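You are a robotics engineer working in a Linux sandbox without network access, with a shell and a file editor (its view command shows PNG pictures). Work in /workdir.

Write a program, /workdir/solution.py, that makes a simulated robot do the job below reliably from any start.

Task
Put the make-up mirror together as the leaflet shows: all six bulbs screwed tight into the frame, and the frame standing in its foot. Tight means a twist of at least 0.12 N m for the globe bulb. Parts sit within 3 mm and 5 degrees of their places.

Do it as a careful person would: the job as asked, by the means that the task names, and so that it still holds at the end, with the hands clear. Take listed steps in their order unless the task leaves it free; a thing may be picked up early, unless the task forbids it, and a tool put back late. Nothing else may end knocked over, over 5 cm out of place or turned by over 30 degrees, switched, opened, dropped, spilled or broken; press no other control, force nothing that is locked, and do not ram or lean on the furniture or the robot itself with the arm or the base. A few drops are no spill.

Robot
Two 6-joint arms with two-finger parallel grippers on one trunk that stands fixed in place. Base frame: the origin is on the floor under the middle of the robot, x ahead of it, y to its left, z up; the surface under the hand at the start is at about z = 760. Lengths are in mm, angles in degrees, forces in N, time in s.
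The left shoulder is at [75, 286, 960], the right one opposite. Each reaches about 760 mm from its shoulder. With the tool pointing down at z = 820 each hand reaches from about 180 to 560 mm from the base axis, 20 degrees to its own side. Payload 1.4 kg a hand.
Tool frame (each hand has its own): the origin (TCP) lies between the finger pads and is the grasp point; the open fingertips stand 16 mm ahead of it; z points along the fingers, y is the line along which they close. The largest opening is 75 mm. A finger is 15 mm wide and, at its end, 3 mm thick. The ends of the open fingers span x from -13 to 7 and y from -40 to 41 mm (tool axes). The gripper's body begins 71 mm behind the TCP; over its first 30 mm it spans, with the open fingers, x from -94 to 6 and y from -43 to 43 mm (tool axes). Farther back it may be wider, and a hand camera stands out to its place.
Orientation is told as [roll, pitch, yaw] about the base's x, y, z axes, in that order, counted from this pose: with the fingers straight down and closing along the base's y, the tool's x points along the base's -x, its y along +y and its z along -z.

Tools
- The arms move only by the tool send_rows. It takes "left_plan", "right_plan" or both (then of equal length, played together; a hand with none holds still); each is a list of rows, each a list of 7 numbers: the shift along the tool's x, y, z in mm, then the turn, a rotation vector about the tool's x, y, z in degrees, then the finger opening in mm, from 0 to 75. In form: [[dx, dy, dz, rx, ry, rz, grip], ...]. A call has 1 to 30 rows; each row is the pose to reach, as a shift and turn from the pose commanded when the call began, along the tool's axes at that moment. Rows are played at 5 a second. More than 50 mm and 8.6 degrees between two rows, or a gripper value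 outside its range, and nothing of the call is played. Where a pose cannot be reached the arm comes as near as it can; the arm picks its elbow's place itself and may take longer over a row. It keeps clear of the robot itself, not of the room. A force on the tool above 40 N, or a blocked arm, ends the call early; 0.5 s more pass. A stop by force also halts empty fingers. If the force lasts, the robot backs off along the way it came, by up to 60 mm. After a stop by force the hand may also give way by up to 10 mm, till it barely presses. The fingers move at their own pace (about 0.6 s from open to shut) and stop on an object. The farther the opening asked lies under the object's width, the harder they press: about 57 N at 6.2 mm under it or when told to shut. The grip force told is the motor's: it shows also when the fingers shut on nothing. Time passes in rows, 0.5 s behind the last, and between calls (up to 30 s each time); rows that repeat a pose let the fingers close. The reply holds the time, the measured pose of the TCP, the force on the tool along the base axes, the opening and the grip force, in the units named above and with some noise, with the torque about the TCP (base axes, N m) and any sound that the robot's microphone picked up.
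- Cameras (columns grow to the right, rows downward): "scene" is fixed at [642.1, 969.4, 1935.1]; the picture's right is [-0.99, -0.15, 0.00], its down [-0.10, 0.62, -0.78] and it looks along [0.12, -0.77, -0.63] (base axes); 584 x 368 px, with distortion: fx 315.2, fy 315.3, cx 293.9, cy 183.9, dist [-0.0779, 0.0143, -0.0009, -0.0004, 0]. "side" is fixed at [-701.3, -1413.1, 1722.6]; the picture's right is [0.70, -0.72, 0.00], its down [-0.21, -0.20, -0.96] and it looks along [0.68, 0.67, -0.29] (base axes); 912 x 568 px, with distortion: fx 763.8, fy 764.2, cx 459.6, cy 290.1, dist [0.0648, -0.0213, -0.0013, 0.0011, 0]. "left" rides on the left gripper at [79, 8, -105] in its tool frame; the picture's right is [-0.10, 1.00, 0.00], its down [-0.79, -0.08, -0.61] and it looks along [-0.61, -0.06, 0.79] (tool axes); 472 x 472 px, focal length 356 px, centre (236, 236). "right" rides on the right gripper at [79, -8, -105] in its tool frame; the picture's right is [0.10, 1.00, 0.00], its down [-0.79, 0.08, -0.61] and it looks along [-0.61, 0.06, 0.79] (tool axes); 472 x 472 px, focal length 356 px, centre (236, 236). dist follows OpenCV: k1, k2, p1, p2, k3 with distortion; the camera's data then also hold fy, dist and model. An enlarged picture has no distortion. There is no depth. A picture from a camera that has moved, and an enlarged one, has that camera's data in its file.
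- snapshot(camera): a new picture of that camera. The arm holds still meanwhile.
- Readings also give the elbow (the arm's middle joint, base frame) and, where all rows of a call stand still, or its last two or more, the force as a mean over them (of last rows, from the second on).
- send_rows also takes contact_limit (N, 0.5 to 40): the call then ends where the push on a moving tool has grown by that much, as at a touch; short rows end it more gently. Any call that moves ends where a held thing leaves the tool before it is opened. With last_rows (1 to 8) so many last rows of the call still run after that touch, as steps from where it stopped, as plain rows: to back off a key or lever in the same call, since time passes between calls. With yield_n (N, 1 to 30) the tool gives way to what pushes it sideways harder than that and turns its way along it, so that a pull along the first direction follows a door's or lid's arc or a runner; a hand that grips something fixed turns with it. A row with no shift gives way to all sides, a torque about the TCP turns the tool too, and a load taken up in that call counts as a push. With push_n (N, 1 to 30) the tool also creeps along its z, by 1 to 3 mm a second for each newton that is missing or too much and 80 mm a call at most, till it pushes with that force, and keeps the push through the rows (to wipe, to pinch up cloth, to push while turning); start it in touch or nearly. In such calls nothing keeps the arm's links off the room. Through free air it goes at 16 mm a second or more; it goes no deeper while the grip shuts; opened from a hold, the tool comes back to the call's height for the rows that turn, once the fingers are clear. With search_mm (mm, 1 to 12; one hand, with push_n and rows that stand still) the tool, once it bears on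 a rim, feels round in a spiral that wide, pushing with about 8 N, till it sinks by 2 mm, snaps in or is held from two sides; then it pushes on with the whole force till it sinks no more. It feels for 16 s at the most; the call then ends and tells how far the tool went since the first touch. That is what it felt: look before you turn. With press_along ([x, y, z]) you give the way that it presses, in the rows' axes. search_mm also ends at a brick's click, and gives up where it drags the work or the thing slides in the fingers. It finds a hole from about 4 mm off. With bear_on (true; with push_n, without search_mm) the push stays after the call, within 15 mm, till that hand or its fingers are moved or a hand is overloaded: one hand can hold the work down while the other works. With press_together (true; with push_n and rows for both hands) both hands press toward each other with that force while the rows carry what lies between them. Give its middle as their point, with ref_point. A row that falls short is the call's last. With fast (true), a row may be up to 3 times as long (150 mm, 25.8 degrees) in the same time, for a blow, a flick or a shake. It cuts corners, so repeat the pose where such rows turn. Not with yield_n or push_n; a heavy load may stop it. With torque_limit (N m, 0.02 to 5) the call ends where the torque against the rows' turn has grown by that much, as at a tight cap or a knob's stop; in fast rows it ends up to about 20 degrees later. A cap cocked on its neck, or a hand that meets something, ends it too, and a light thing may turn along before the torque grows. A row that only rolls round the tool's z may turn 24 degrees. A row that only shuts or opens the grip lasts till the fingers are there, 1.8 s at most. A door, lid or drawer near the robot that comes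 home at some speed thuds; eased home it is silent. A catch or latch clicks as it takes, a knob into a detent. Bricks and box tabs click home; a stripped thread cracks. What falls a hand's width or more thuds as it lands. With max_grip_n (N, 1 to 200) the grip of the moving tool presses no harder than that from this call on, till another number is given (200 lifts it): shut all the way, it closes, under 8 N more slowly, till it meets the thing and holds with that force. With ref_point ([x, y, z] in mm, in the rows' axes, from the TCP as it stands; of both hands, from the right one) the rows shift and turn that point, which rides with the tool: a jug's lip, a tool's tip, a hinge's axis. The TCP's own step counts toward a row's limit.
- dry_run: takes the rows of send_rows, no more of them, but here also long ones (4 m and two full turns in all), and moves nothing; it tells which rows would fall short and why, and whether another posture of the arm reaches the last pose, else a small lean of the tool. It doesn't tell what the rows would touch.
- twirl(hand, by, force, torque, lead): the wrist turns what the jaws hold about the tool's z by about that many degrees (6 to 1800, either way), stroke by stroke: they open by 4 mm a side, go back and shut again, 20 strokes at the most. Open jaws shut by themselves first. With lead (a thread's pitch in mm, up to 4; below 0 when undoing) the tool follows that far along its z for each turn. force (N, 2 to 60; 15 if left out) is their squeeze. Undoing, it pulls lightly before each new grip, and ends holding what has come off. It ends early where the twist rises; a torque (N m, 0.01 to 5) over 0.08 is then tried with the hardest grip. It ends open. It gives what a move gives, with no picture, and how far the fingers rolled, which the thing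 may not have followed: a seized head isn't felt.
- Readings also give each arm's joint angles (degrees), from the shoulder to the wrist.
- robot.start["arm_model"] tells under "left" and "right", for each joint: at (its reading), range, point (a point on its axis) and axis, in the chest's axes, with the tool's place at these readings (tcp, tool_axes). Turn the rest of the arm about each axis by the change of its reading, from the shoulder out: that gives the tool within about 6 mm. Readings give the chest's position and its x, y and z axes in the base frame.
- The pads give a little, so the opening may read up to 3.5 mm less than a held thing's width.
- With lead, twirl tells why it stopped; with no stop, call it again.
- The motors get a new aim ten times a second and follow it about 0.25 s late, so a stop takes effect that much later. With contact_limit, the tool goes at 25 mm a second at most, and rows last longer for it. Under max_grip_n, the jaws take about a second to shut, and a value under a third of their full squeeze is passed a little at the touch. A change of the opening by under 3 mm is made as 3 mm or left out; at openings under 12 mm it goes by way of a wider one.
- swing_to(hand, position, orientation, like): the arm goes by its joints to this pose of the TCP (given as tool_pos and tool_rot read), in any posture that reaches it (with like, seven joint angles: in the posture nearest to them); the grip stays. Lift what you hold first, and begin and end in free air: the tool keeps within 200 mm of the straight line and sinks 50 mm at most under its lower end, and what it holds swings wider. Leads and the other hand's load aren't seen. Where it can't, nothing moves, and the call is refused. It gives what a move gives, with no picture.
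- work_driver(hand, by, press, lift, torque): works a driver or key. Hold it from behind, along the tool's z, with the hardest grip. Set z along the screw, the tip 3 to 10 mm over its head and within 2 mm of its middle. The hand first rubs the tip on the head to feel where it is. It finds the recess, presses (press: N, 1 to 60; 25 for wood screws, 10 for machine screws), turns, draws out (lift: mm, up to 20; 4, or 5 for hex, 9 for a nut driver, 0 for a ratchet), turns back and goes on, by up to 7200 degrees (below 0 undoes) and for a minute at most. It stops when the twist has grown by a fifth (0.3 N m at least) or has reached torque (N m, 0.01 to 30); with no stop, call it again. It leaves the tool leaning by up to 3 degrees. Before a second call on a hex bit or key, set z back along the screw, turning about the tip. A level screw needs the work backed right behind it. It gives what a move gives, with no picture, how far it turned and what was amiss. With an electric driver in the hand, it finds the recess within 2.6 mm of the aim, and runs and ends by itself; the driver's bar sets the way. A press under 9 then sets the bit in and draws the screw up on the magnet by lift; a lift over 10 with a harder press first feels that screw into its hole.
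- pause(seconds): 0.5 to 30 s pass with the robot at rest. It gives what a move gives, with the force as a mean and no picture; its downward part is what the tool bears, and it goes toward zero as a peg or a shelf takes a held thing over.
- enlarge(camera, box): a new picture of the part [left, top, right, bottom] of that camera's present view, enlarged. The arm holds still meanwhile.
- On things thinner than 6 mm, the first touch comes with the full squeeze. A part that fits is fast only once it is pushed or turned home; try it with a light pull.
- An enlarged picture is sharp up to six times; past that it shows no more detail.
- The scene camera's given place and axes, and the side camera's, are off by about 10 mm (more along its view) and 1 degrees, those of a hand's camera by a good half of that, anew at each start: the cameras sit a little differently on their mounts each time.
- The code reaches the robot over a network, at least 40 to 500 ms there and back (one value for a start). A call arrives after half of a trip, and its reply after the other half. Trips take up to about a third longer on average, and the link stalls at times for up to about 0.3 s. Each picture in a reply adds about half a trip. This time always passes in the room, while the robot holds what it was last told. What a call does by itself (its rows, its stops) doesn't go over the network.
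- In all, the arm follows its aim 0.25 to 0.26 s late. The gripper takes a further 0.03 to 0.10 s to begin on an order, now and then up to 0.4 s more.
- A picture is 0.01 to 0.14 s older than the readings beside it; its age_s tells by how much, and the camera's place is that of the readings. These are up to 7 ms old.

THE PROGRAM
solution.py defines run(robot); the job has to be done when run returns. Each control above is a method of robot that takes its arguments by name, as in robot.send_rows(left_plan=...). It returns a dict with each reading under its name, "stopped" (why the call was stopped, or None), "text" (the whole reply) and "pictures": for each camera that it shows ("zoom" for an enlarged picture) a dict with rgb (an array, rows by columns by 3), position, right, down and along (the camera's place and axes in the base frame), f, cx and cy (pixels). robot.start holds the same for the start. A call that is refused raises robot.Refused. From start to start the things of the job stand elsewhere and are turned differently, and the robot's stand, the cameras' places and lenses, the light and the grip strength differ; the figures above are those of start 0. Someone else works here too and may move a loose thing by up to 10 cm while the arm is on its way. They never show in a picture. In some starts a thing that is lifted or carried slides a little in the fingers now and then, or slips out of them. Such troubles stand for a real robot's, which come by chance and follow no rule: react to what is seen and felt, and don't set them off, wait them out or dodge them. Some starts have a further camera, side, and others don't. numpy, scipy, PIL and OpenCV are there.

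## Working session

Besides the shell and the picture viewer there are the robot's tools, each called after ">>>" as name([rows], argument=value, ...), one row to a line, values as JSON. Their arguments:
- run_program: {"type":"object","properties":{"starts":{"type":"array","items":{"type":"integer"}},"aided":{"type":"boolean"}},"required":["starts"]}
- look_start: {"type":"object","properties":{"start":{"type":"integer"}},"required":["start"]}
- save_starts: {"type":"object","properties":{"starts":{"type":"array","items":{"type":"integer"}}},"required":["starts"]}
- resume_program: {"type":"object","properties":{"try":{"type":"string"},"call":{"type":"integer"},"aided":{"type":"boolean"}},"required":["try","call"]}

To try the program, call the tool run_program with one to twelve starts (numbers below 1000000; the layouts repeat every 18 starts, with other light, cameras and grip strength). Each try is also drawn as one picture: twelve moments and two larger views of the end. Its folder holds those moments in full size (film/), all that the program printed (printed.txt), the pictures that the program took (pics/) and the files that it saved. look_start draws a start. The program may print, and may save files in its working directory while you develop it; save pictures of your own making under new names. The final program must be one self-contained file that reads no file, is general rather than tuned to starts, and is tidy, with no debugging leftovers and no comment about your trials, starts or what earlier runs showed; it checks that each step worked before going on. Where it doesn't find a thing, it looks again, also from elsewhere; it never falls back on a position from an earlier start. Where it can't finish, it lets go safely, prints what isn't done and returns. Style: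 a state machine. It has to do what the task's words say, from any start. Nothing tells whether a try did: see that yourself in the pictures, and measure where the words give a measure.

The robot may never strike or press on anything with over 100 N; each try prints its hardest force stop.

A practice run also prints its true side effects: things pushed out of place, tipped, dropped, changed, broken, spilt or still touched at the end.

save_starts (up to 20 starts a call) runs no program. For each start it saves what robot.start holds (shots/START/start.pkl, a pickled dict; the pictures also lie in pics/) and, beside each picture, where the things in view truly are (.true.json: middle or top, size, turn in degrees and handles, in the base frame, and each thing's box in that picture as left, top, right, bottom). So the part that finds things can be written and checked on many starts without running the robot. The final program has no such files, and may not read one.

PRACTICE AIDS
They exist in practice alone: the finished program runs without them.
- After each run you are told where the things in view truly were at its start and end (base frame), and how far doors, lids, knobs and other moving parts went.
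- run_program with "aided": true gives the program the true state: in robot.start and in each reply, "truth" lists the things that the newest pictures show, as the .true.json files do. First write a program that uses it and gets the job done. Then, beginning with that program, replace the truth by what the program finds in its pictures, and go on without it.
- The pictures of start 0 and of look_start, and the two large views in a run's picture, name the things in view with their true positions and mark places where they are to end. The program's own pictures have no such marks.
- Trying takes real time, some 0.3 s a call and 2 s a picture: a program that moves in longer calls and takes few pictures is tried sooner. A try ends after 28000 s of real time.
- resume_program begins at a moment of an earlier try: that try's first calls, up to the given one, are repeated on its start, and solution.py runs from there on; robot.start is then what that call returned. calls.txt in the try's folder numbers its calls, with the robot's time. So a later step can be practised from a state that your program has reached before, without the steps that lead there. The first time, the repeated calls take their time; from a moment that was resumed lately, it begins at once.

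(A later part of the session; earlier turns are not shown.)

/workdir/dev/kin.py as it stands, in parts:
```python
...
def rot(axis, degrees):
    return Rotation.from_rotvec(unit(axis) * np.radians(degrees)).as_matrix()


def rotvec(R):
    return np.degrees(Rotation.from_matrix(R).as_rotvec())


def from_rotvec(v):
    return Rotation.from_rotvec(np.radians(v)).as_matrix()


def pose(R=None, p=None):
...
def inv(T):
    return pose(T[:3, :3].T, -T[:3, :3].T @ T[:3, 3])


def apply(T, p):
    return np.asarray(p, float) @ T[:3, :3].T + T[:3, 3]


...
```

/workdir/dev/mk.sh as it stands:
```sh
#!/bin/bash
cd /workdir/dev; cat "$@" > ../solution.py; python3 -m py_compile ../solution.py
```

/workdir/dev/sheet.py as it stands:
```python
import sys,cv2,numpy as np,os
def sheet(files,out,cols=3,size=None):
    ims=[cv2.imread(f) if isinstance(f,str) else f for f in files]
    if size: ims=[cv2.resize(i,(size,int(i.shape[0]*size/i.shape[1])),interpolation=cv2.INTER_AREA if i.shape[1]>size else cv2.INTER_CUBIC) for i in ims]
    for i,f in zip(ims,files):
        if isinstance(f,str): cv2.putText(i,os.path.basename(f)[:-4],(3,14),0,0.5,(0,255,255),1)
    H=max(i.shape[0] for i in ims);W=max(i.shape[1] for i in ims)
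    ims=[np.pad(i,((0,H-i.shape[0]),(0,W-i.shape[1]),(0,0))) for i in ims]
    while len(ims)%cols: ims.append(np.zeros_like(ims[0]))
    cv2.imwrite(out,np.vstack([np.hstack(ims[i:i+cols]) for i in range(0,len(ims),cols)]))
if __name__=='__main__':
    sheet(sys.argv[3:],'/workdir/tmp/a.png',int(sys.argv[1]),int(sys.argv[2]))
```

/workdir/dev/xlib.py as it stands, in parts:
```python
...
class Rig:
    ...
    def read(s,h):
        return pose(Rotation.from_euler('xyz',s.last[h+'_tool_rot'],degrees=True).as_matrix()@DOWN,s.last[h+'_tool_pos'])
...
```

View /workdir/tmp/a.png

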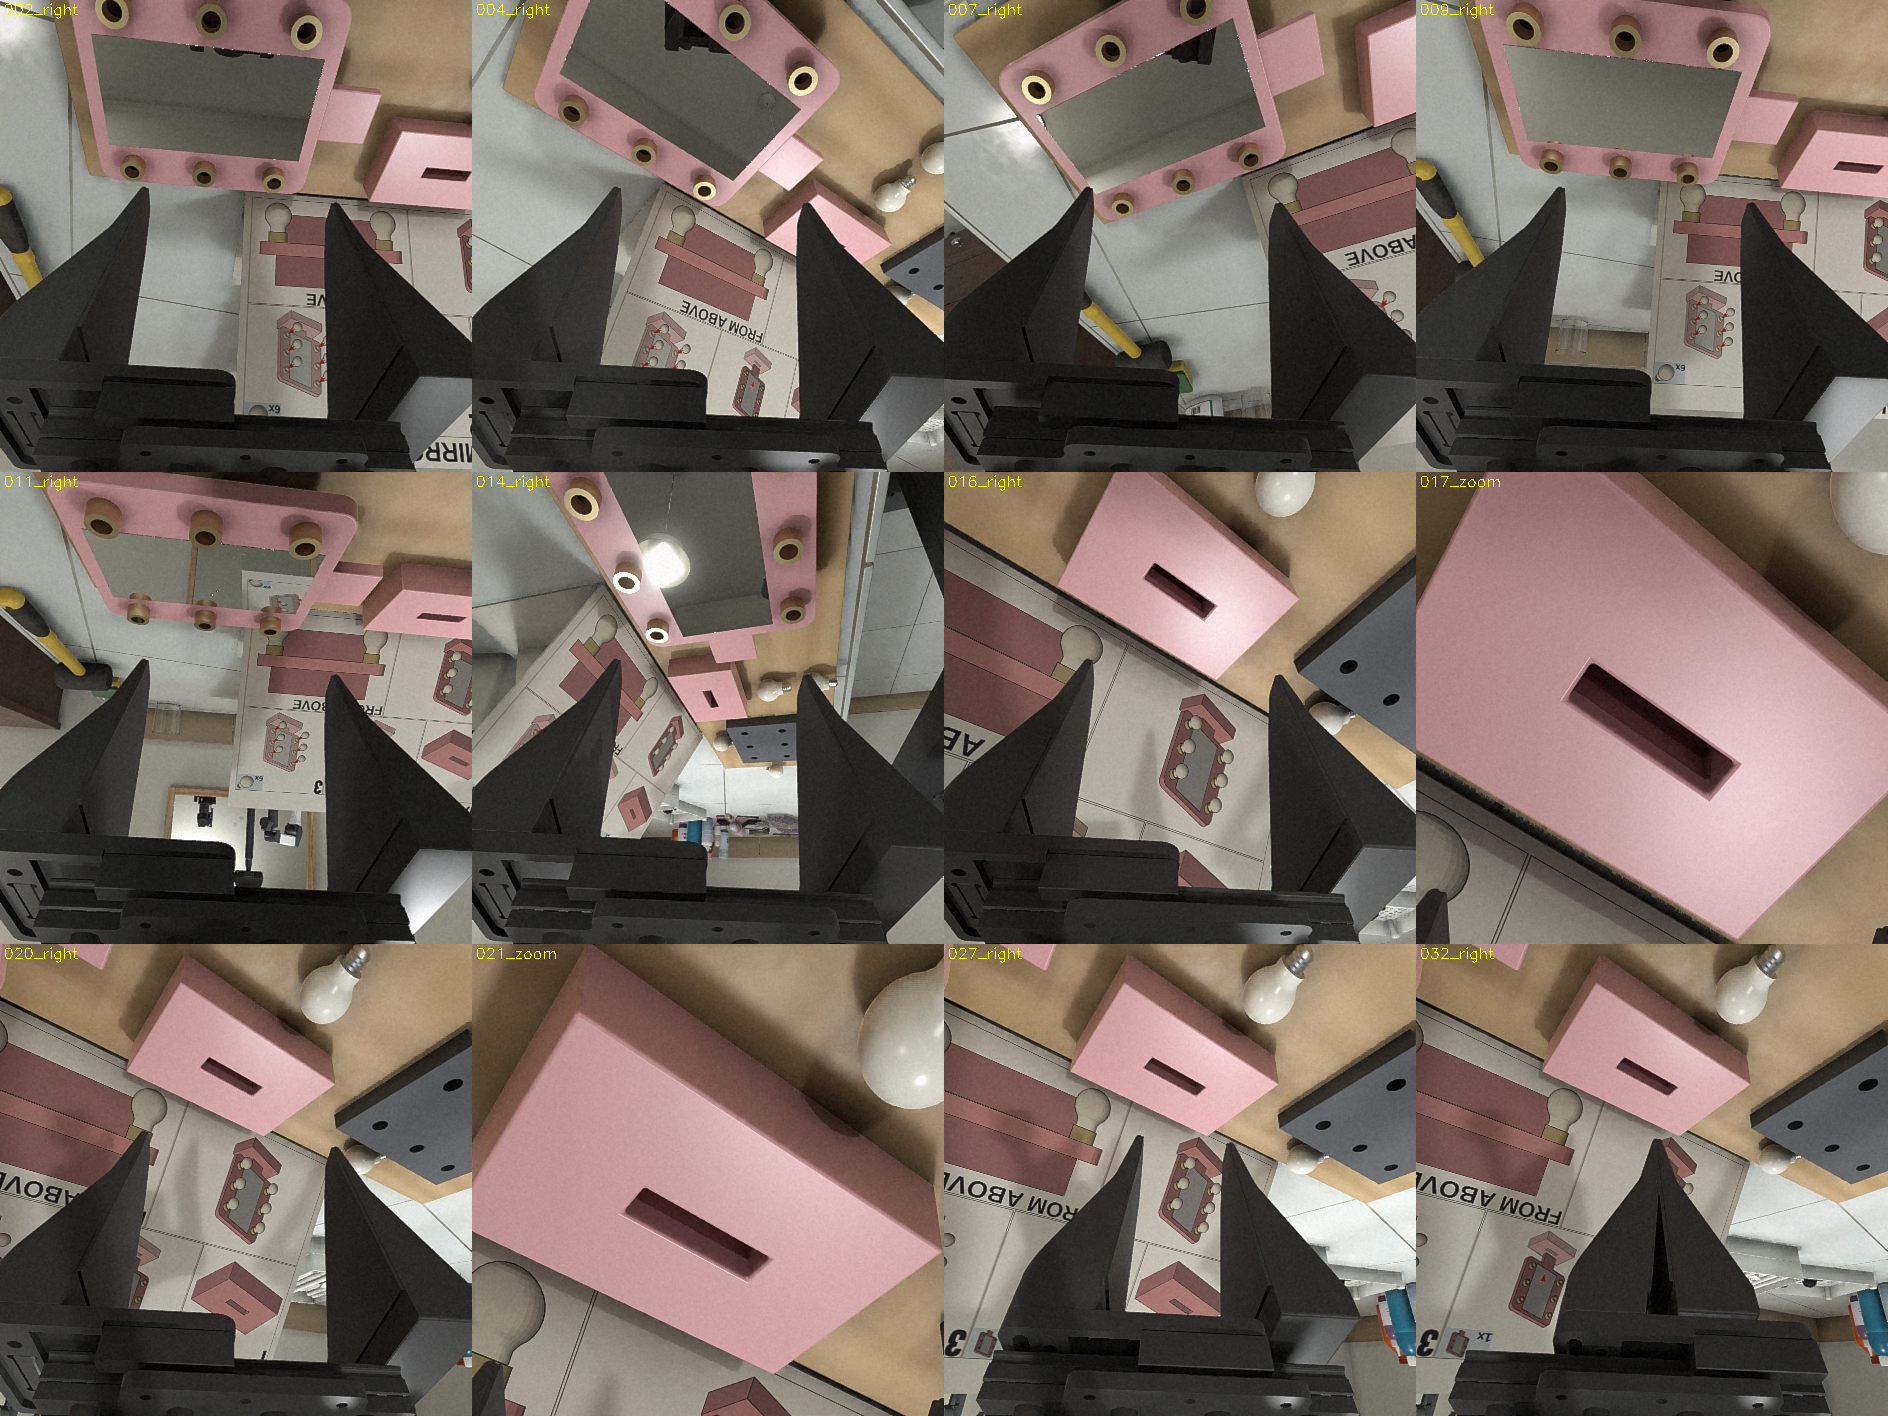

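```bash
cd /workdir/runs/005_start0/pics; python3 /workdir/dev/sheet.py 2 800 068*.png 069*.png 070*.png 071*.png; cp /workdir/tmp/a.png /workdir/tmp/b.png;  python3 /workdir/dev/sheet.py 3 0 038*.png 040*.png 043*.png 045*.png 047*.png 050*.png
```

```text
(no output)
```

View /workdir/tmp/b.png

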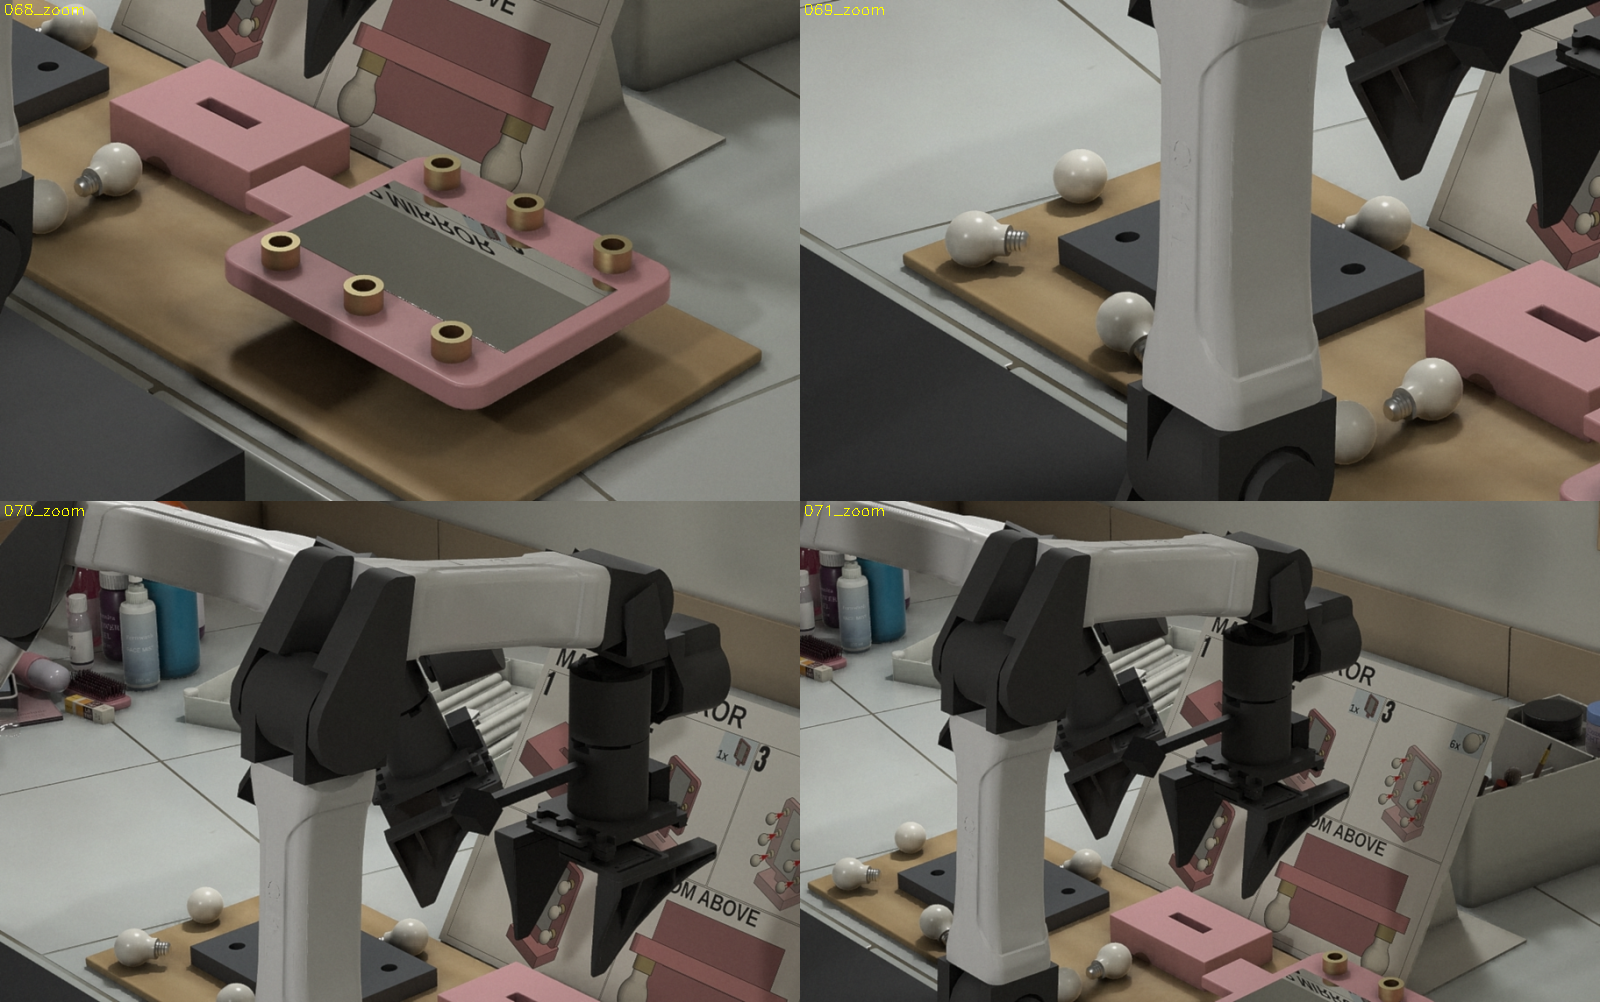

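View /workdir/tmp/a.png

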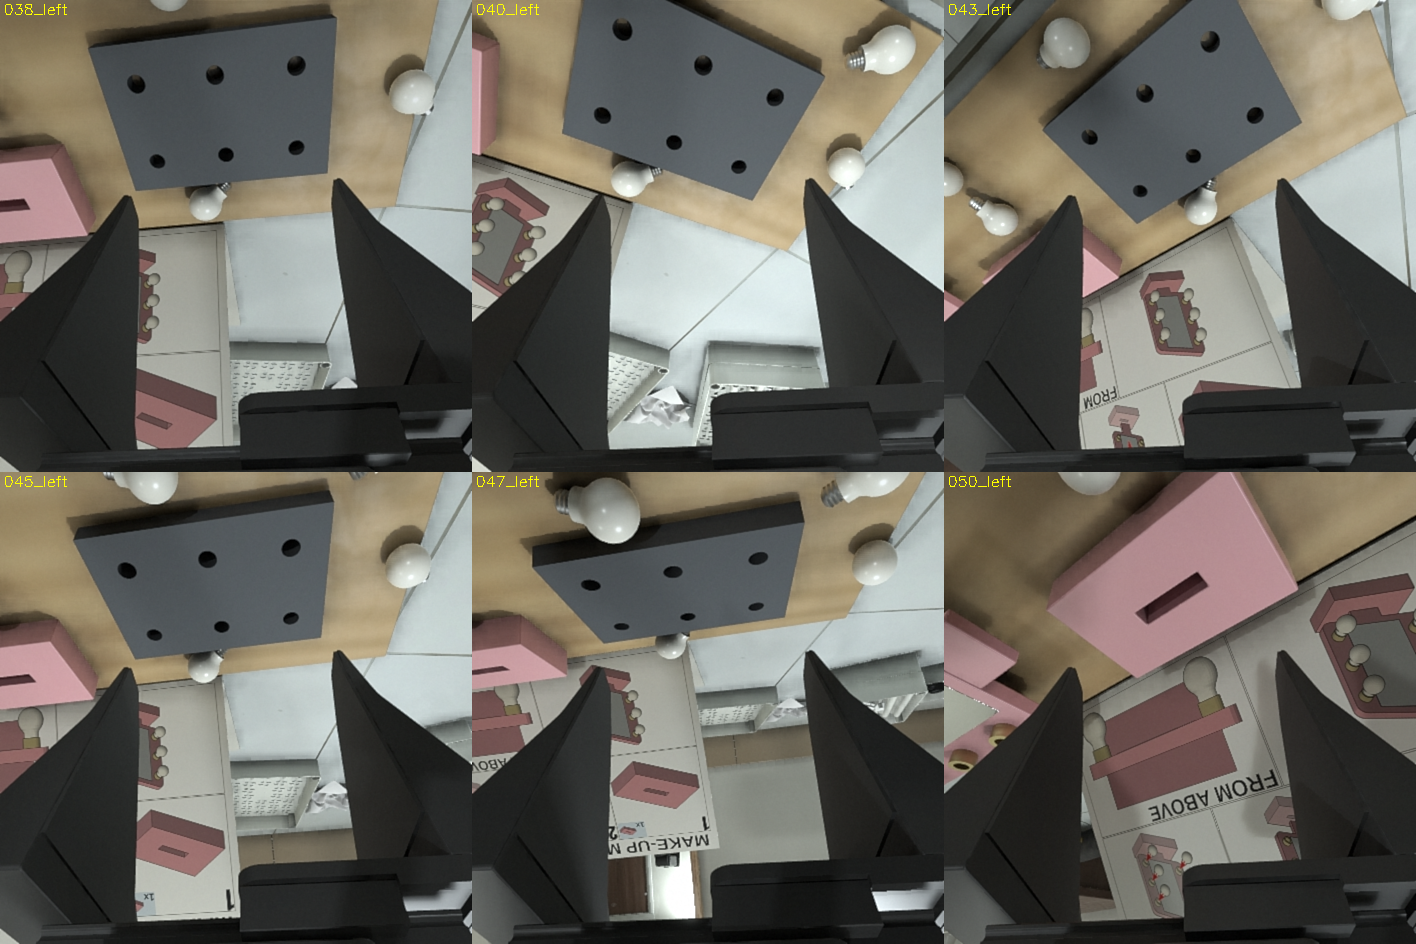

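```bash
cd /workdir/dev; cat > vis0.py <<'E'
import cv2
from scipy.ndimage import map_coordinates


class View:
    """A picture with its camera: T is the camera's pose (right, down, along) as the arm reads it."""

    def __init__(self, picture):
        self.rgb = np.asarray(picture['rgb'], np.float32)
        self.f, self.c = float(picture['f']), np.array([picture['cx'], picture['cy']], float) - 0.5
        axes = np.column_stack([picture[k] for k in ('right', 'down', 'along')])
        self.T = pose(Rotation.from_matrix(axes).as_matrix(), picture['position'])
        self.size = np.array(self.rgb.shape[1::-1])
        r, g, b = np.moveaxis(cv2.GaussianBlur(self.rgb, (0, 0), 0.8), 2, 0)
        total = r + g + b + 30
        self.channel = {'pink': (r + b - 2 * g) / total / 0.17, 'light': np.log(total) / 0.7,
                        'warm': (r - b) / total / 0.2}

    def project(self, p):
        p = np.asarray(p, float)
        return p[..., :2] / np.maximum(p[..., 2:], 1.0) * self.f + self.c

    def ray(self, uv):
        uv = np.asarray(uv, float)
        d = np.concatenate([(uv - self.c) / self.f, np.ones(uv.shape[:-1] + (1,))], -1)
        return d / np.linalg.norm(d, axis=-1, keepdims=True)

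    def sample(self, name, uv):
        return map_coordinates(self.channel[name], [uv[..., 1], uv[..., 0]], order=1, mode='nearest')

    def inside(self, uv, border=3):
        return ((uv > border) & (uv < self.size - 1 - border)).all(-1)


def outline(half_a, half_b, radius=0.0, step=4.0):
    """Points and outward normals round a rectangle with rounded corners."""
    points, normals = [], []
    for k in range(4):
        n = np.array([np.cos(k * np.pi / 2), np.sin(k * np.pi / 2)])
        t = np.array([-n[1], n[0]])
        out, along = (half_a, half_b) if k % 2 == 0 else (half_b, half_a)
        count = int(2 * (along - radius) / step)
        for s in (np.arange(count) + 0.5) / max(count, 1) * 2 - 1:
            points.append(n * out + t * s * (along - radius))
            normals.append(n)
        count = int(radius * np.pi / 2 / step + 0.5)
        for a in (np.arange(count) + 0.5) / max(count, 1) * np.pi / 2:
            m = n * np.cos(a) + t * np.sin(a)
            points.append(n * (out - radius) + t * (along - radius) + m * radius)
            normals.append(m)
    return np.array(points), np.array(normals)
E
cat > ba.py <<'E'
from kin import *
exec(open('vis0.py').read())
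import json,glob,sys
from scipy.optimize import least_squares
np.set_printoptions(precision=2,suppress=True,linewidth=200)
def load(f):
    d=json.load(open(f[:-4]+'.json')); d['rgb']=cv2.imread(f)[:,:,::-1]; return View(d)
def rect(ha,hb,r,na,nb,nr):
    P=[];N=[]
    for k in range(4):
        n=np.array([np.cos(k*np.pi/2),np.sin(k*np.pi/2)]);t=np.array([-n[1],n[0]])
        out,al,c=(ha,hb,nb) if k%2==0 else (hb,ha,na)
        for s in (np.arange(c)+.5)/max(c,1)*2-1: P.append(n*out+t*s*(al-r));N.append(n)
        for a in (np.arange(nr)+.5)/max(nr,1)*np.pi/2:
            m=n*np.cos(a)+t*np.sin(a);P.append(n*(out-r)+t*(al-r)+m*r);N.append(m)
    return np.array(P),np.array(N)
def prism(o,centre,axis,front,back,ch,sign,keep=None):
    P,N=o;P=P+centre
    if keep is not None: m=keep(P,N);P=P[m];N=N[m]
    F=np.insert(P,axis,front,1);B=np.insert(P,axis,back,1);N=np.insert(N,axis,0,1)
    T=np.cross(np.eye(3)[axis],N)
    return F,B,N,T,np.full(len(P),ch),np.full(len(P),sign)
def join(parts): return [np.concatenate(x) for x in zip(*parts)]
FR=dict(sy=72,sz=70,so=0,ro=12,ri=7.2,mw=54,mh=90,mo=0,mx=-8.3,hh=105,rc=16,face=-8,back=8,tw=25,tl=150,tf=-6,tb=6,hw=90,top=-21)
def frame(p):
    parts=[prism(rect(p['hw'],p['hh'],p['rc'],30,36,4),(0,0),0,p['face'],p['back'],'pink',1,lambda P,N:~((N[:,1]<-.5)&(np.arange(len(P))>0)&(abs(np.round(P[:,0]/p['hw']*90))<36)) if False else KEEP)]
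    parts.append(prism(rect(p['mw'],p['mh'],0,22,36,0),(0,p['mo']),0,p['mx'],p['mx'],'pink',-1))
    parts.append(prism(rect(p['tw'],15,0,10,6,0),(0,-p['tl']+15),0,p['tf'],p['tb'],'pink',1,lambda P,N:N[:,1]<.5))
    for y in(-1,1):
        for z in(-1,0,1):
            c=(y*p['sy'],z*p['sz']+p['so'])
            parts.append(prism(rect(p['ro'],p['ro'],p['ro'],0,0,5),c,0,p['top'],p['face'],'pink',-1))
            parts.append(prism(rect(p['ri'],p['ri'],p['ri'],0,0,4),c,0,p['top'],p['top'],'light',-1))
    return join(parts)
_P,_N=rect(90,105,16,30,36,4); KEEP=~((_N[:,1]<-.5)&(abs(_P[:,0])<36))
FT=dict(hx=45,hy=70,top=32,sx=6.5,sy=26,so=0)
def foot(p):
    return join([prism(rect(p['hx'],p['hy'],0,20,30,0),(0,0),2,p['top'],0,'pink',1),prism(rect(p['sx'],p['sy'],0,4,14,0),(p['so'],0),2,p['top'],p['top'],'light',-1)])
TR=dict(hx=65,hy=100,top=18,sx=35,sy=70,r=7.5)
def tray(p):
    parts=[prism(rect(p['hx'],p['hy'],0,26,40,0),(0,0),2,p['top'],0,'warm',-1)]
    for x in(-1,1):
        for y in(-1,0,1): parts.append(prism(rect(p['r'],p['r'],p['r'],0,0,4),(x*p['sx'],y*p['sy']),2,p['top'],p['top'],'light',-1))
    return join(parts)
def proj(v,M,C,side=None):
    F,B,N,T,ch,sg=M
    cam=inv(C)[:3,3]
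    if side is None: side=((cam-F)*N).sum(1)>0
    P=np.where(side[:,None],B,F)
    uv=v.project(apply(C,P)); t=v.project(apply(C,P+T*.1))-uv; n=np.c_[-t[:,1],t[:,0]]; n/=np.linalg.norm(n,axis=1,keepdims=True)+1e-12
    n*=np.sign(((v.project(apply(C,P+N*.1))-uv)*n).sum(1))[:,None]
    return uv,n,side
def search(v,M,C,rng):
    uv,n,side=proj(v,M,C); ch,sg=M[4:]
    s=np.arange(-rng-2,rng+2.01,.5); pts=uv[:,None]+n[:,None]*s[None,:,None]
    prof=np.zeros(pts.shape[:2])
    for c in set(ch): prof[ch==c]=v.sample(c,pts[ch==c])
    g=(prof[:,:-6]-prof[:,6:])*sg[:,None]; ss=s[3:-3]
    k=np.argmax((g*(1-.4*(ss/rng)**2))[:,1:-1],1)+1; i=np.arange(len(k))
    a,b,c=g[i,k-1],g[i,k],g[i,k+1]
    off=ss[k]+.5*np.clip(.5*(a-c)/np.minimum(a-2*b+c,-1e-6),-1,1)
    hit=uv+n*off[:,None]
    ok=(b>.25)&v.inside(hit)&(b>=a)&(b>=c)
    dark=np.minimum(v.sample('light',hit+n*3),v.sample('light',hit-n*3))<np.log(150)/.7
    ok&=~(dark&(ch!='light'))
    return hit,n,side,ok
def coarse(v,M,C):
    best=(-1,None)
    F,B,N,T,ch,sg=M
    gs={c:cv2.GaussianBlur(np.clip(v.channel[c],-.2 if c!='light' else 0,1 if c!='light' else 99),(0,0),2) for c in set(ch)}
    for roll in range(-8,9,2):
        C2=pose(rot(Z,roll))@C
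        uv,n,_=proj(v,M,C2)
        R=int(60*v.f/356);sh=np.stack(np.meshgrid(np.arange(-R,R+1,3),np.arange(-R,R+1,3)),-1).reshape(-1,2)
        sc=np.zeros(len(sh))
        for c in gs:
            m=ch==c
            if c=='light' and 'pink' in gs: continue
            a=np.clip(np.round(uv[m]-n[m]*3)[None].astype(int)+sh[:,None],0,v.size-1);b=np.clip(np.round(uv[m]+n[m]*3)[None].astype(int)+sh[:,None],0,v.size-1)
            sc+=np.clip((gs[c][a[...,1],a[...,0]]-gs[c][b[...,1],b[...,0]])*sg[m],-.2,.6).sum(1)
        k=sc.argmax()
        if sc[k]>best[0]:
            c0=np.clip(uv.mean(0),0,472);a=v.ray(c0);b=v.ray(c0+sh[k]);best=(sc[k],pose(from_rotvec(np.degrees(np.cross(a,b))))@C2)
    return best[1]
def delta(x): return pose(from_rotvec(x[:3]),x[3:])
def refine(v,M,C,ranges=(12,8,5,3,3)):
    for rng in ranges:
        hit,n,side,ok=search(v,M,C,rng)
        r=least_squares(lambda x:((proj(v,M,C@delta(x),side)[0]-hit)*n).sum(1)[ok],np.zeros(6),loss='cauchy',f_scale=rng/5)
        C=C@delta(r.x)
    return C
def draw(v,M,C):
    im=cv2.resize(v.rgb.astype(np.uint8)[:,:,::-1],None,fx=2,fy=2,interpolation=cv2.INTER_CUBIC)
    uv=proj(v,M,C)[0]; ok=search(v,M,C,2)[3]
    for p,o in zip(uv,ok): cv2.circle(im,tuple(np.clip((p*2+.5)*8,-1e5,1e5).astype(int)),10,(0,255,0) if o else (0,0,255),-1,cv2.LINE_AA,3)
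    return im
def bundle(views,fun,par,free,W,ff=False):
    Cs=[coarse(v,fun(par),inv(v.T)@W) for v in views]
    Cs=[refine(v,fun(par),C) for v,C in zip(views,Cs)]
    for rng in(8,6,4,3,2,2):
        S=[search(v,fun(par),C,rng) for v,C in zip(views,Cs)]
        f0=[v.f for v in views]
        def res(x):
            p={**par,**dict(zip(free,x))};M=fun(p);out=[]
            for i,(v,C,(hit,n,side,ok)) in enumerate(zip(views,Cs,S)):
                v.f=f0[i]*(1+x[-1]*ff/100)
                out.append(((proj(v,M,C@delta(x[len(free)+6*i:][:6]),side)[0]-hit)*n).sum(1)[ok])
            return np.concatenate(out)
        r=least_squares(res,np.r_[[par[k] for k in free],np.zeros(6*len(views)+1)],loss='cauchy',f_scale=rng/5,max_nfev=15)
        res(r.x)
        par={**par,**dict(zip(free,r.x))};Cs=[C@delta(r.x[len(free)+6*i:][:6]) for i,C in enumerate(Cs)]
    print({k:round(float(x),2) for k,x in par.items()},'med',np.median(abs(r.fun)),len(r.fun),views[0].f)
    for v,C in zip(views,Cs):
        T=W@inv(C); tcp=np.array([0,-.61*0+0,0])
        k=np.array([0,0,131.])
        print('cam err',T[:3,3]-v.T[:3,3],'rot',rotvec(T[:3,:3]@v.T[:3,:3].T),'tcp err',apply(T,k)-apply(v.T,k))
    return par,Cs
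if __name__=='__main__':
    from sheet import sheet
    L=lambda *ns:[load(glob.glob(f'../runs/005_start0/pics/{n:03d}_*.png')[0]) for n in ns]
    ims=[]
    vs=L(2,4,7,9,11,14);W=pose(np.column_stack([-Z,X,-Y]),(415,-308-22.5,812))
    p,Cs=bundle(vs,frame,FR,[k for k in FR if k not in('hw','top')],W,True);ims+=[draw(v,frame(p),C) for v,C in zip(vs,Cs)][::3]
    vs=L(16,20,21,50,53,54);W=pose(None,(475,-70,769))
    p,Cs=bundle(vs,foot,FT,[k for k in FT if k not in('hy',)],W);ims+=[draw(v,foot(p),C) for v,C in zip(vs,Cs)][2:4]
    vs=L(38,40,43,45,47);W=pose(None,(415,175,769))
    p,Cs=bundle(vs,tray,TR,[k for k in TR if k not in('sy',)],W);ims+=[draw(v,tray(p),C) for v,C in zip(vs,Cs)][::3]
    sheet(ims,'../tmp/a.png',3,620)
E
time python3 ba.py
```

```text
{'sy': 68.06, 'sz': 70.07, 'so': 0.13, 'ro': 11.3, 'ri': 6.62, 'mw': 47.49, 'mh': 91.4, 'mo': 0.45, 'mx': -8.09, 'hh': 105.11, 'rc': 17.0, 'face': -7.14, 'back': 6.55, 'tw': 24.72, 'tl': 150.52, 'tf': -5.5, 'tb': 5.24, 'hw': 90.0, 'top': -21.0} med 0.1410095703612636 1494 354.7416385303911
cam err [-5.47 -3.84  3.4 ] rot [ 0.82 -0.79  0.45] tcp err [-4.25 -1.78  4.78]
cam err [-2.84 -5.14  3.23] rot [ 1.01 -0.75  0.52] tcp err [-2.09 -2.8   5.13]
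cam err [-6.42 -3.4   3.89] rot [ 0.83 -0.81  0.22] tcp err [-4.93 -1.71  4.53]
cam err [-5.66 -3.26  2.47] rot [ 0.57 -0.63  0.62] tcp err [-4.98 -1.36  3.76]
cam err [-6.31 -3.61  1.74] rot [ 0.4  -0.5   0.83] tcp err [-6.17 -1.55  2.91]
cam err [ 0.4  -5.42  2.1 ] rot [ 1.04 -1.1   0.31] tcp err [ 1.05 -4.09  4.69]
{'hx': 45.55, 'hy': 70.0, 'top': 29.05, 'sx': 6.38, 'sy': 25.39, 'so': 0.12} med 0.11384797595414044 566 356.1
cam err [ 2.82 -7.7  -0.47] rot [1.   0.62 0.41] tcp err [ 1.4  -5.52 -0.28]
cam err [-1.73 -6.68 -0.67] rot [ 0.29 -0.01  0.95] tcp err [-2.8  -4.8  -0.32]
cam err [-3.75 -4.99  0.51] rot [ 0.   -0.18  0.62] tcp err [-4.25 -3.97  0.81]
cam err [14.8   5.36 -5.84] rot [ 1.56  2.05 -1.56] tcp err [ 10.49   4.96 -10.68]
cam err [16.31  7.93 -7.3 ] rot [ 1.45  1.82 -1.61] tcp err [ 12.45   6.88 -11.94]
cam err [14.48  6.33 -6.19] rot [ 1.85  1.59 -1.42] tcp err [ 11.1    6.03 -10.91]
{'hx': 69.17, 'hy': 101.66, 'top': 22.21, 'sx': 37.84, 'sy': 70.0, 'r': 7.22} med 0.10628371853127833 764 356.1
cam err [ 1.19 27.67 26.66] rot [-0.26  1.65 -1.13] tcp err [-1.87 25.56 24.27]
cam err [-2.2  24.36 25.09] rot [ 0.38  1.4  -1.17] tcp err [-3.94 23.45 23.43]
cam err [ 4.89 30.16 25.03] rot [-0.83  1.93 -1.19] tcp err [ 0.47 27.29 23.48]
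cam err [-6.07 29.52 21.8 ] rot [ 0.71  1.58 -1.29] tcp err [-8.3  27.99 18.69]
cam err [-10.47  33.04  14.49] rot [ 2.37  1.21 -1.51] tcp err [-11.36  30.97  11.42]
real	0m34.084s
user	0m41.809s
sys	0m0.736s
```

View /workdir/tmp/a.png

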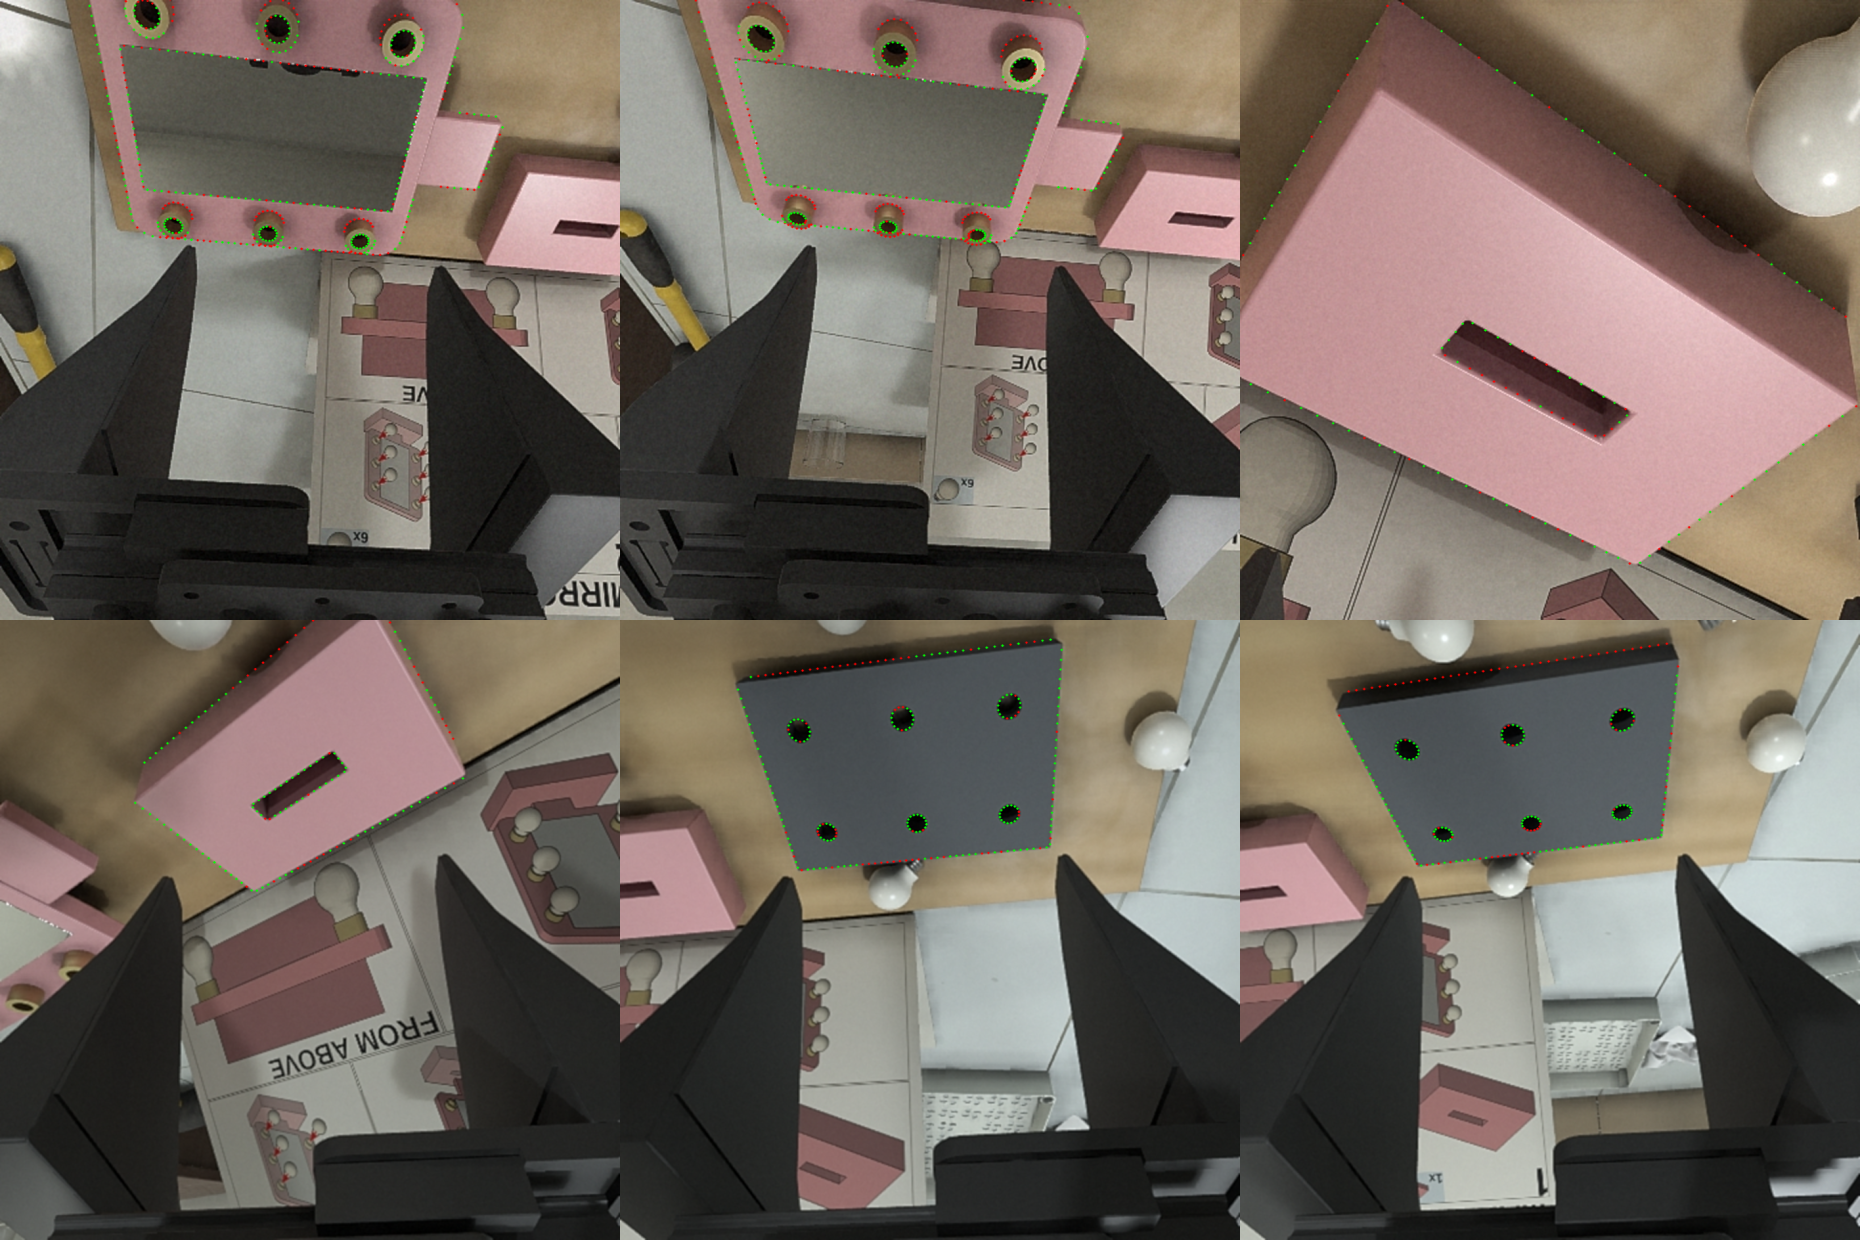

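```bash
cd /workdir
python3 - <<'E'
import pickle,numpy as np,cv2,sys
sys.path.insert(0,'dev')
from sheet import sheet
ims=[]
for s in range(0,18,2):
    d=pickle.load(open(f'shots/{s}/start.pkl','rb'))
    ims.append(np.ascontiguousarray(d['pictures']['left']['rgb'][150:290,90:380,::-1]))
sheet(ims,'tmp/a.png',3,580)
E
```

```text
(no output)
```

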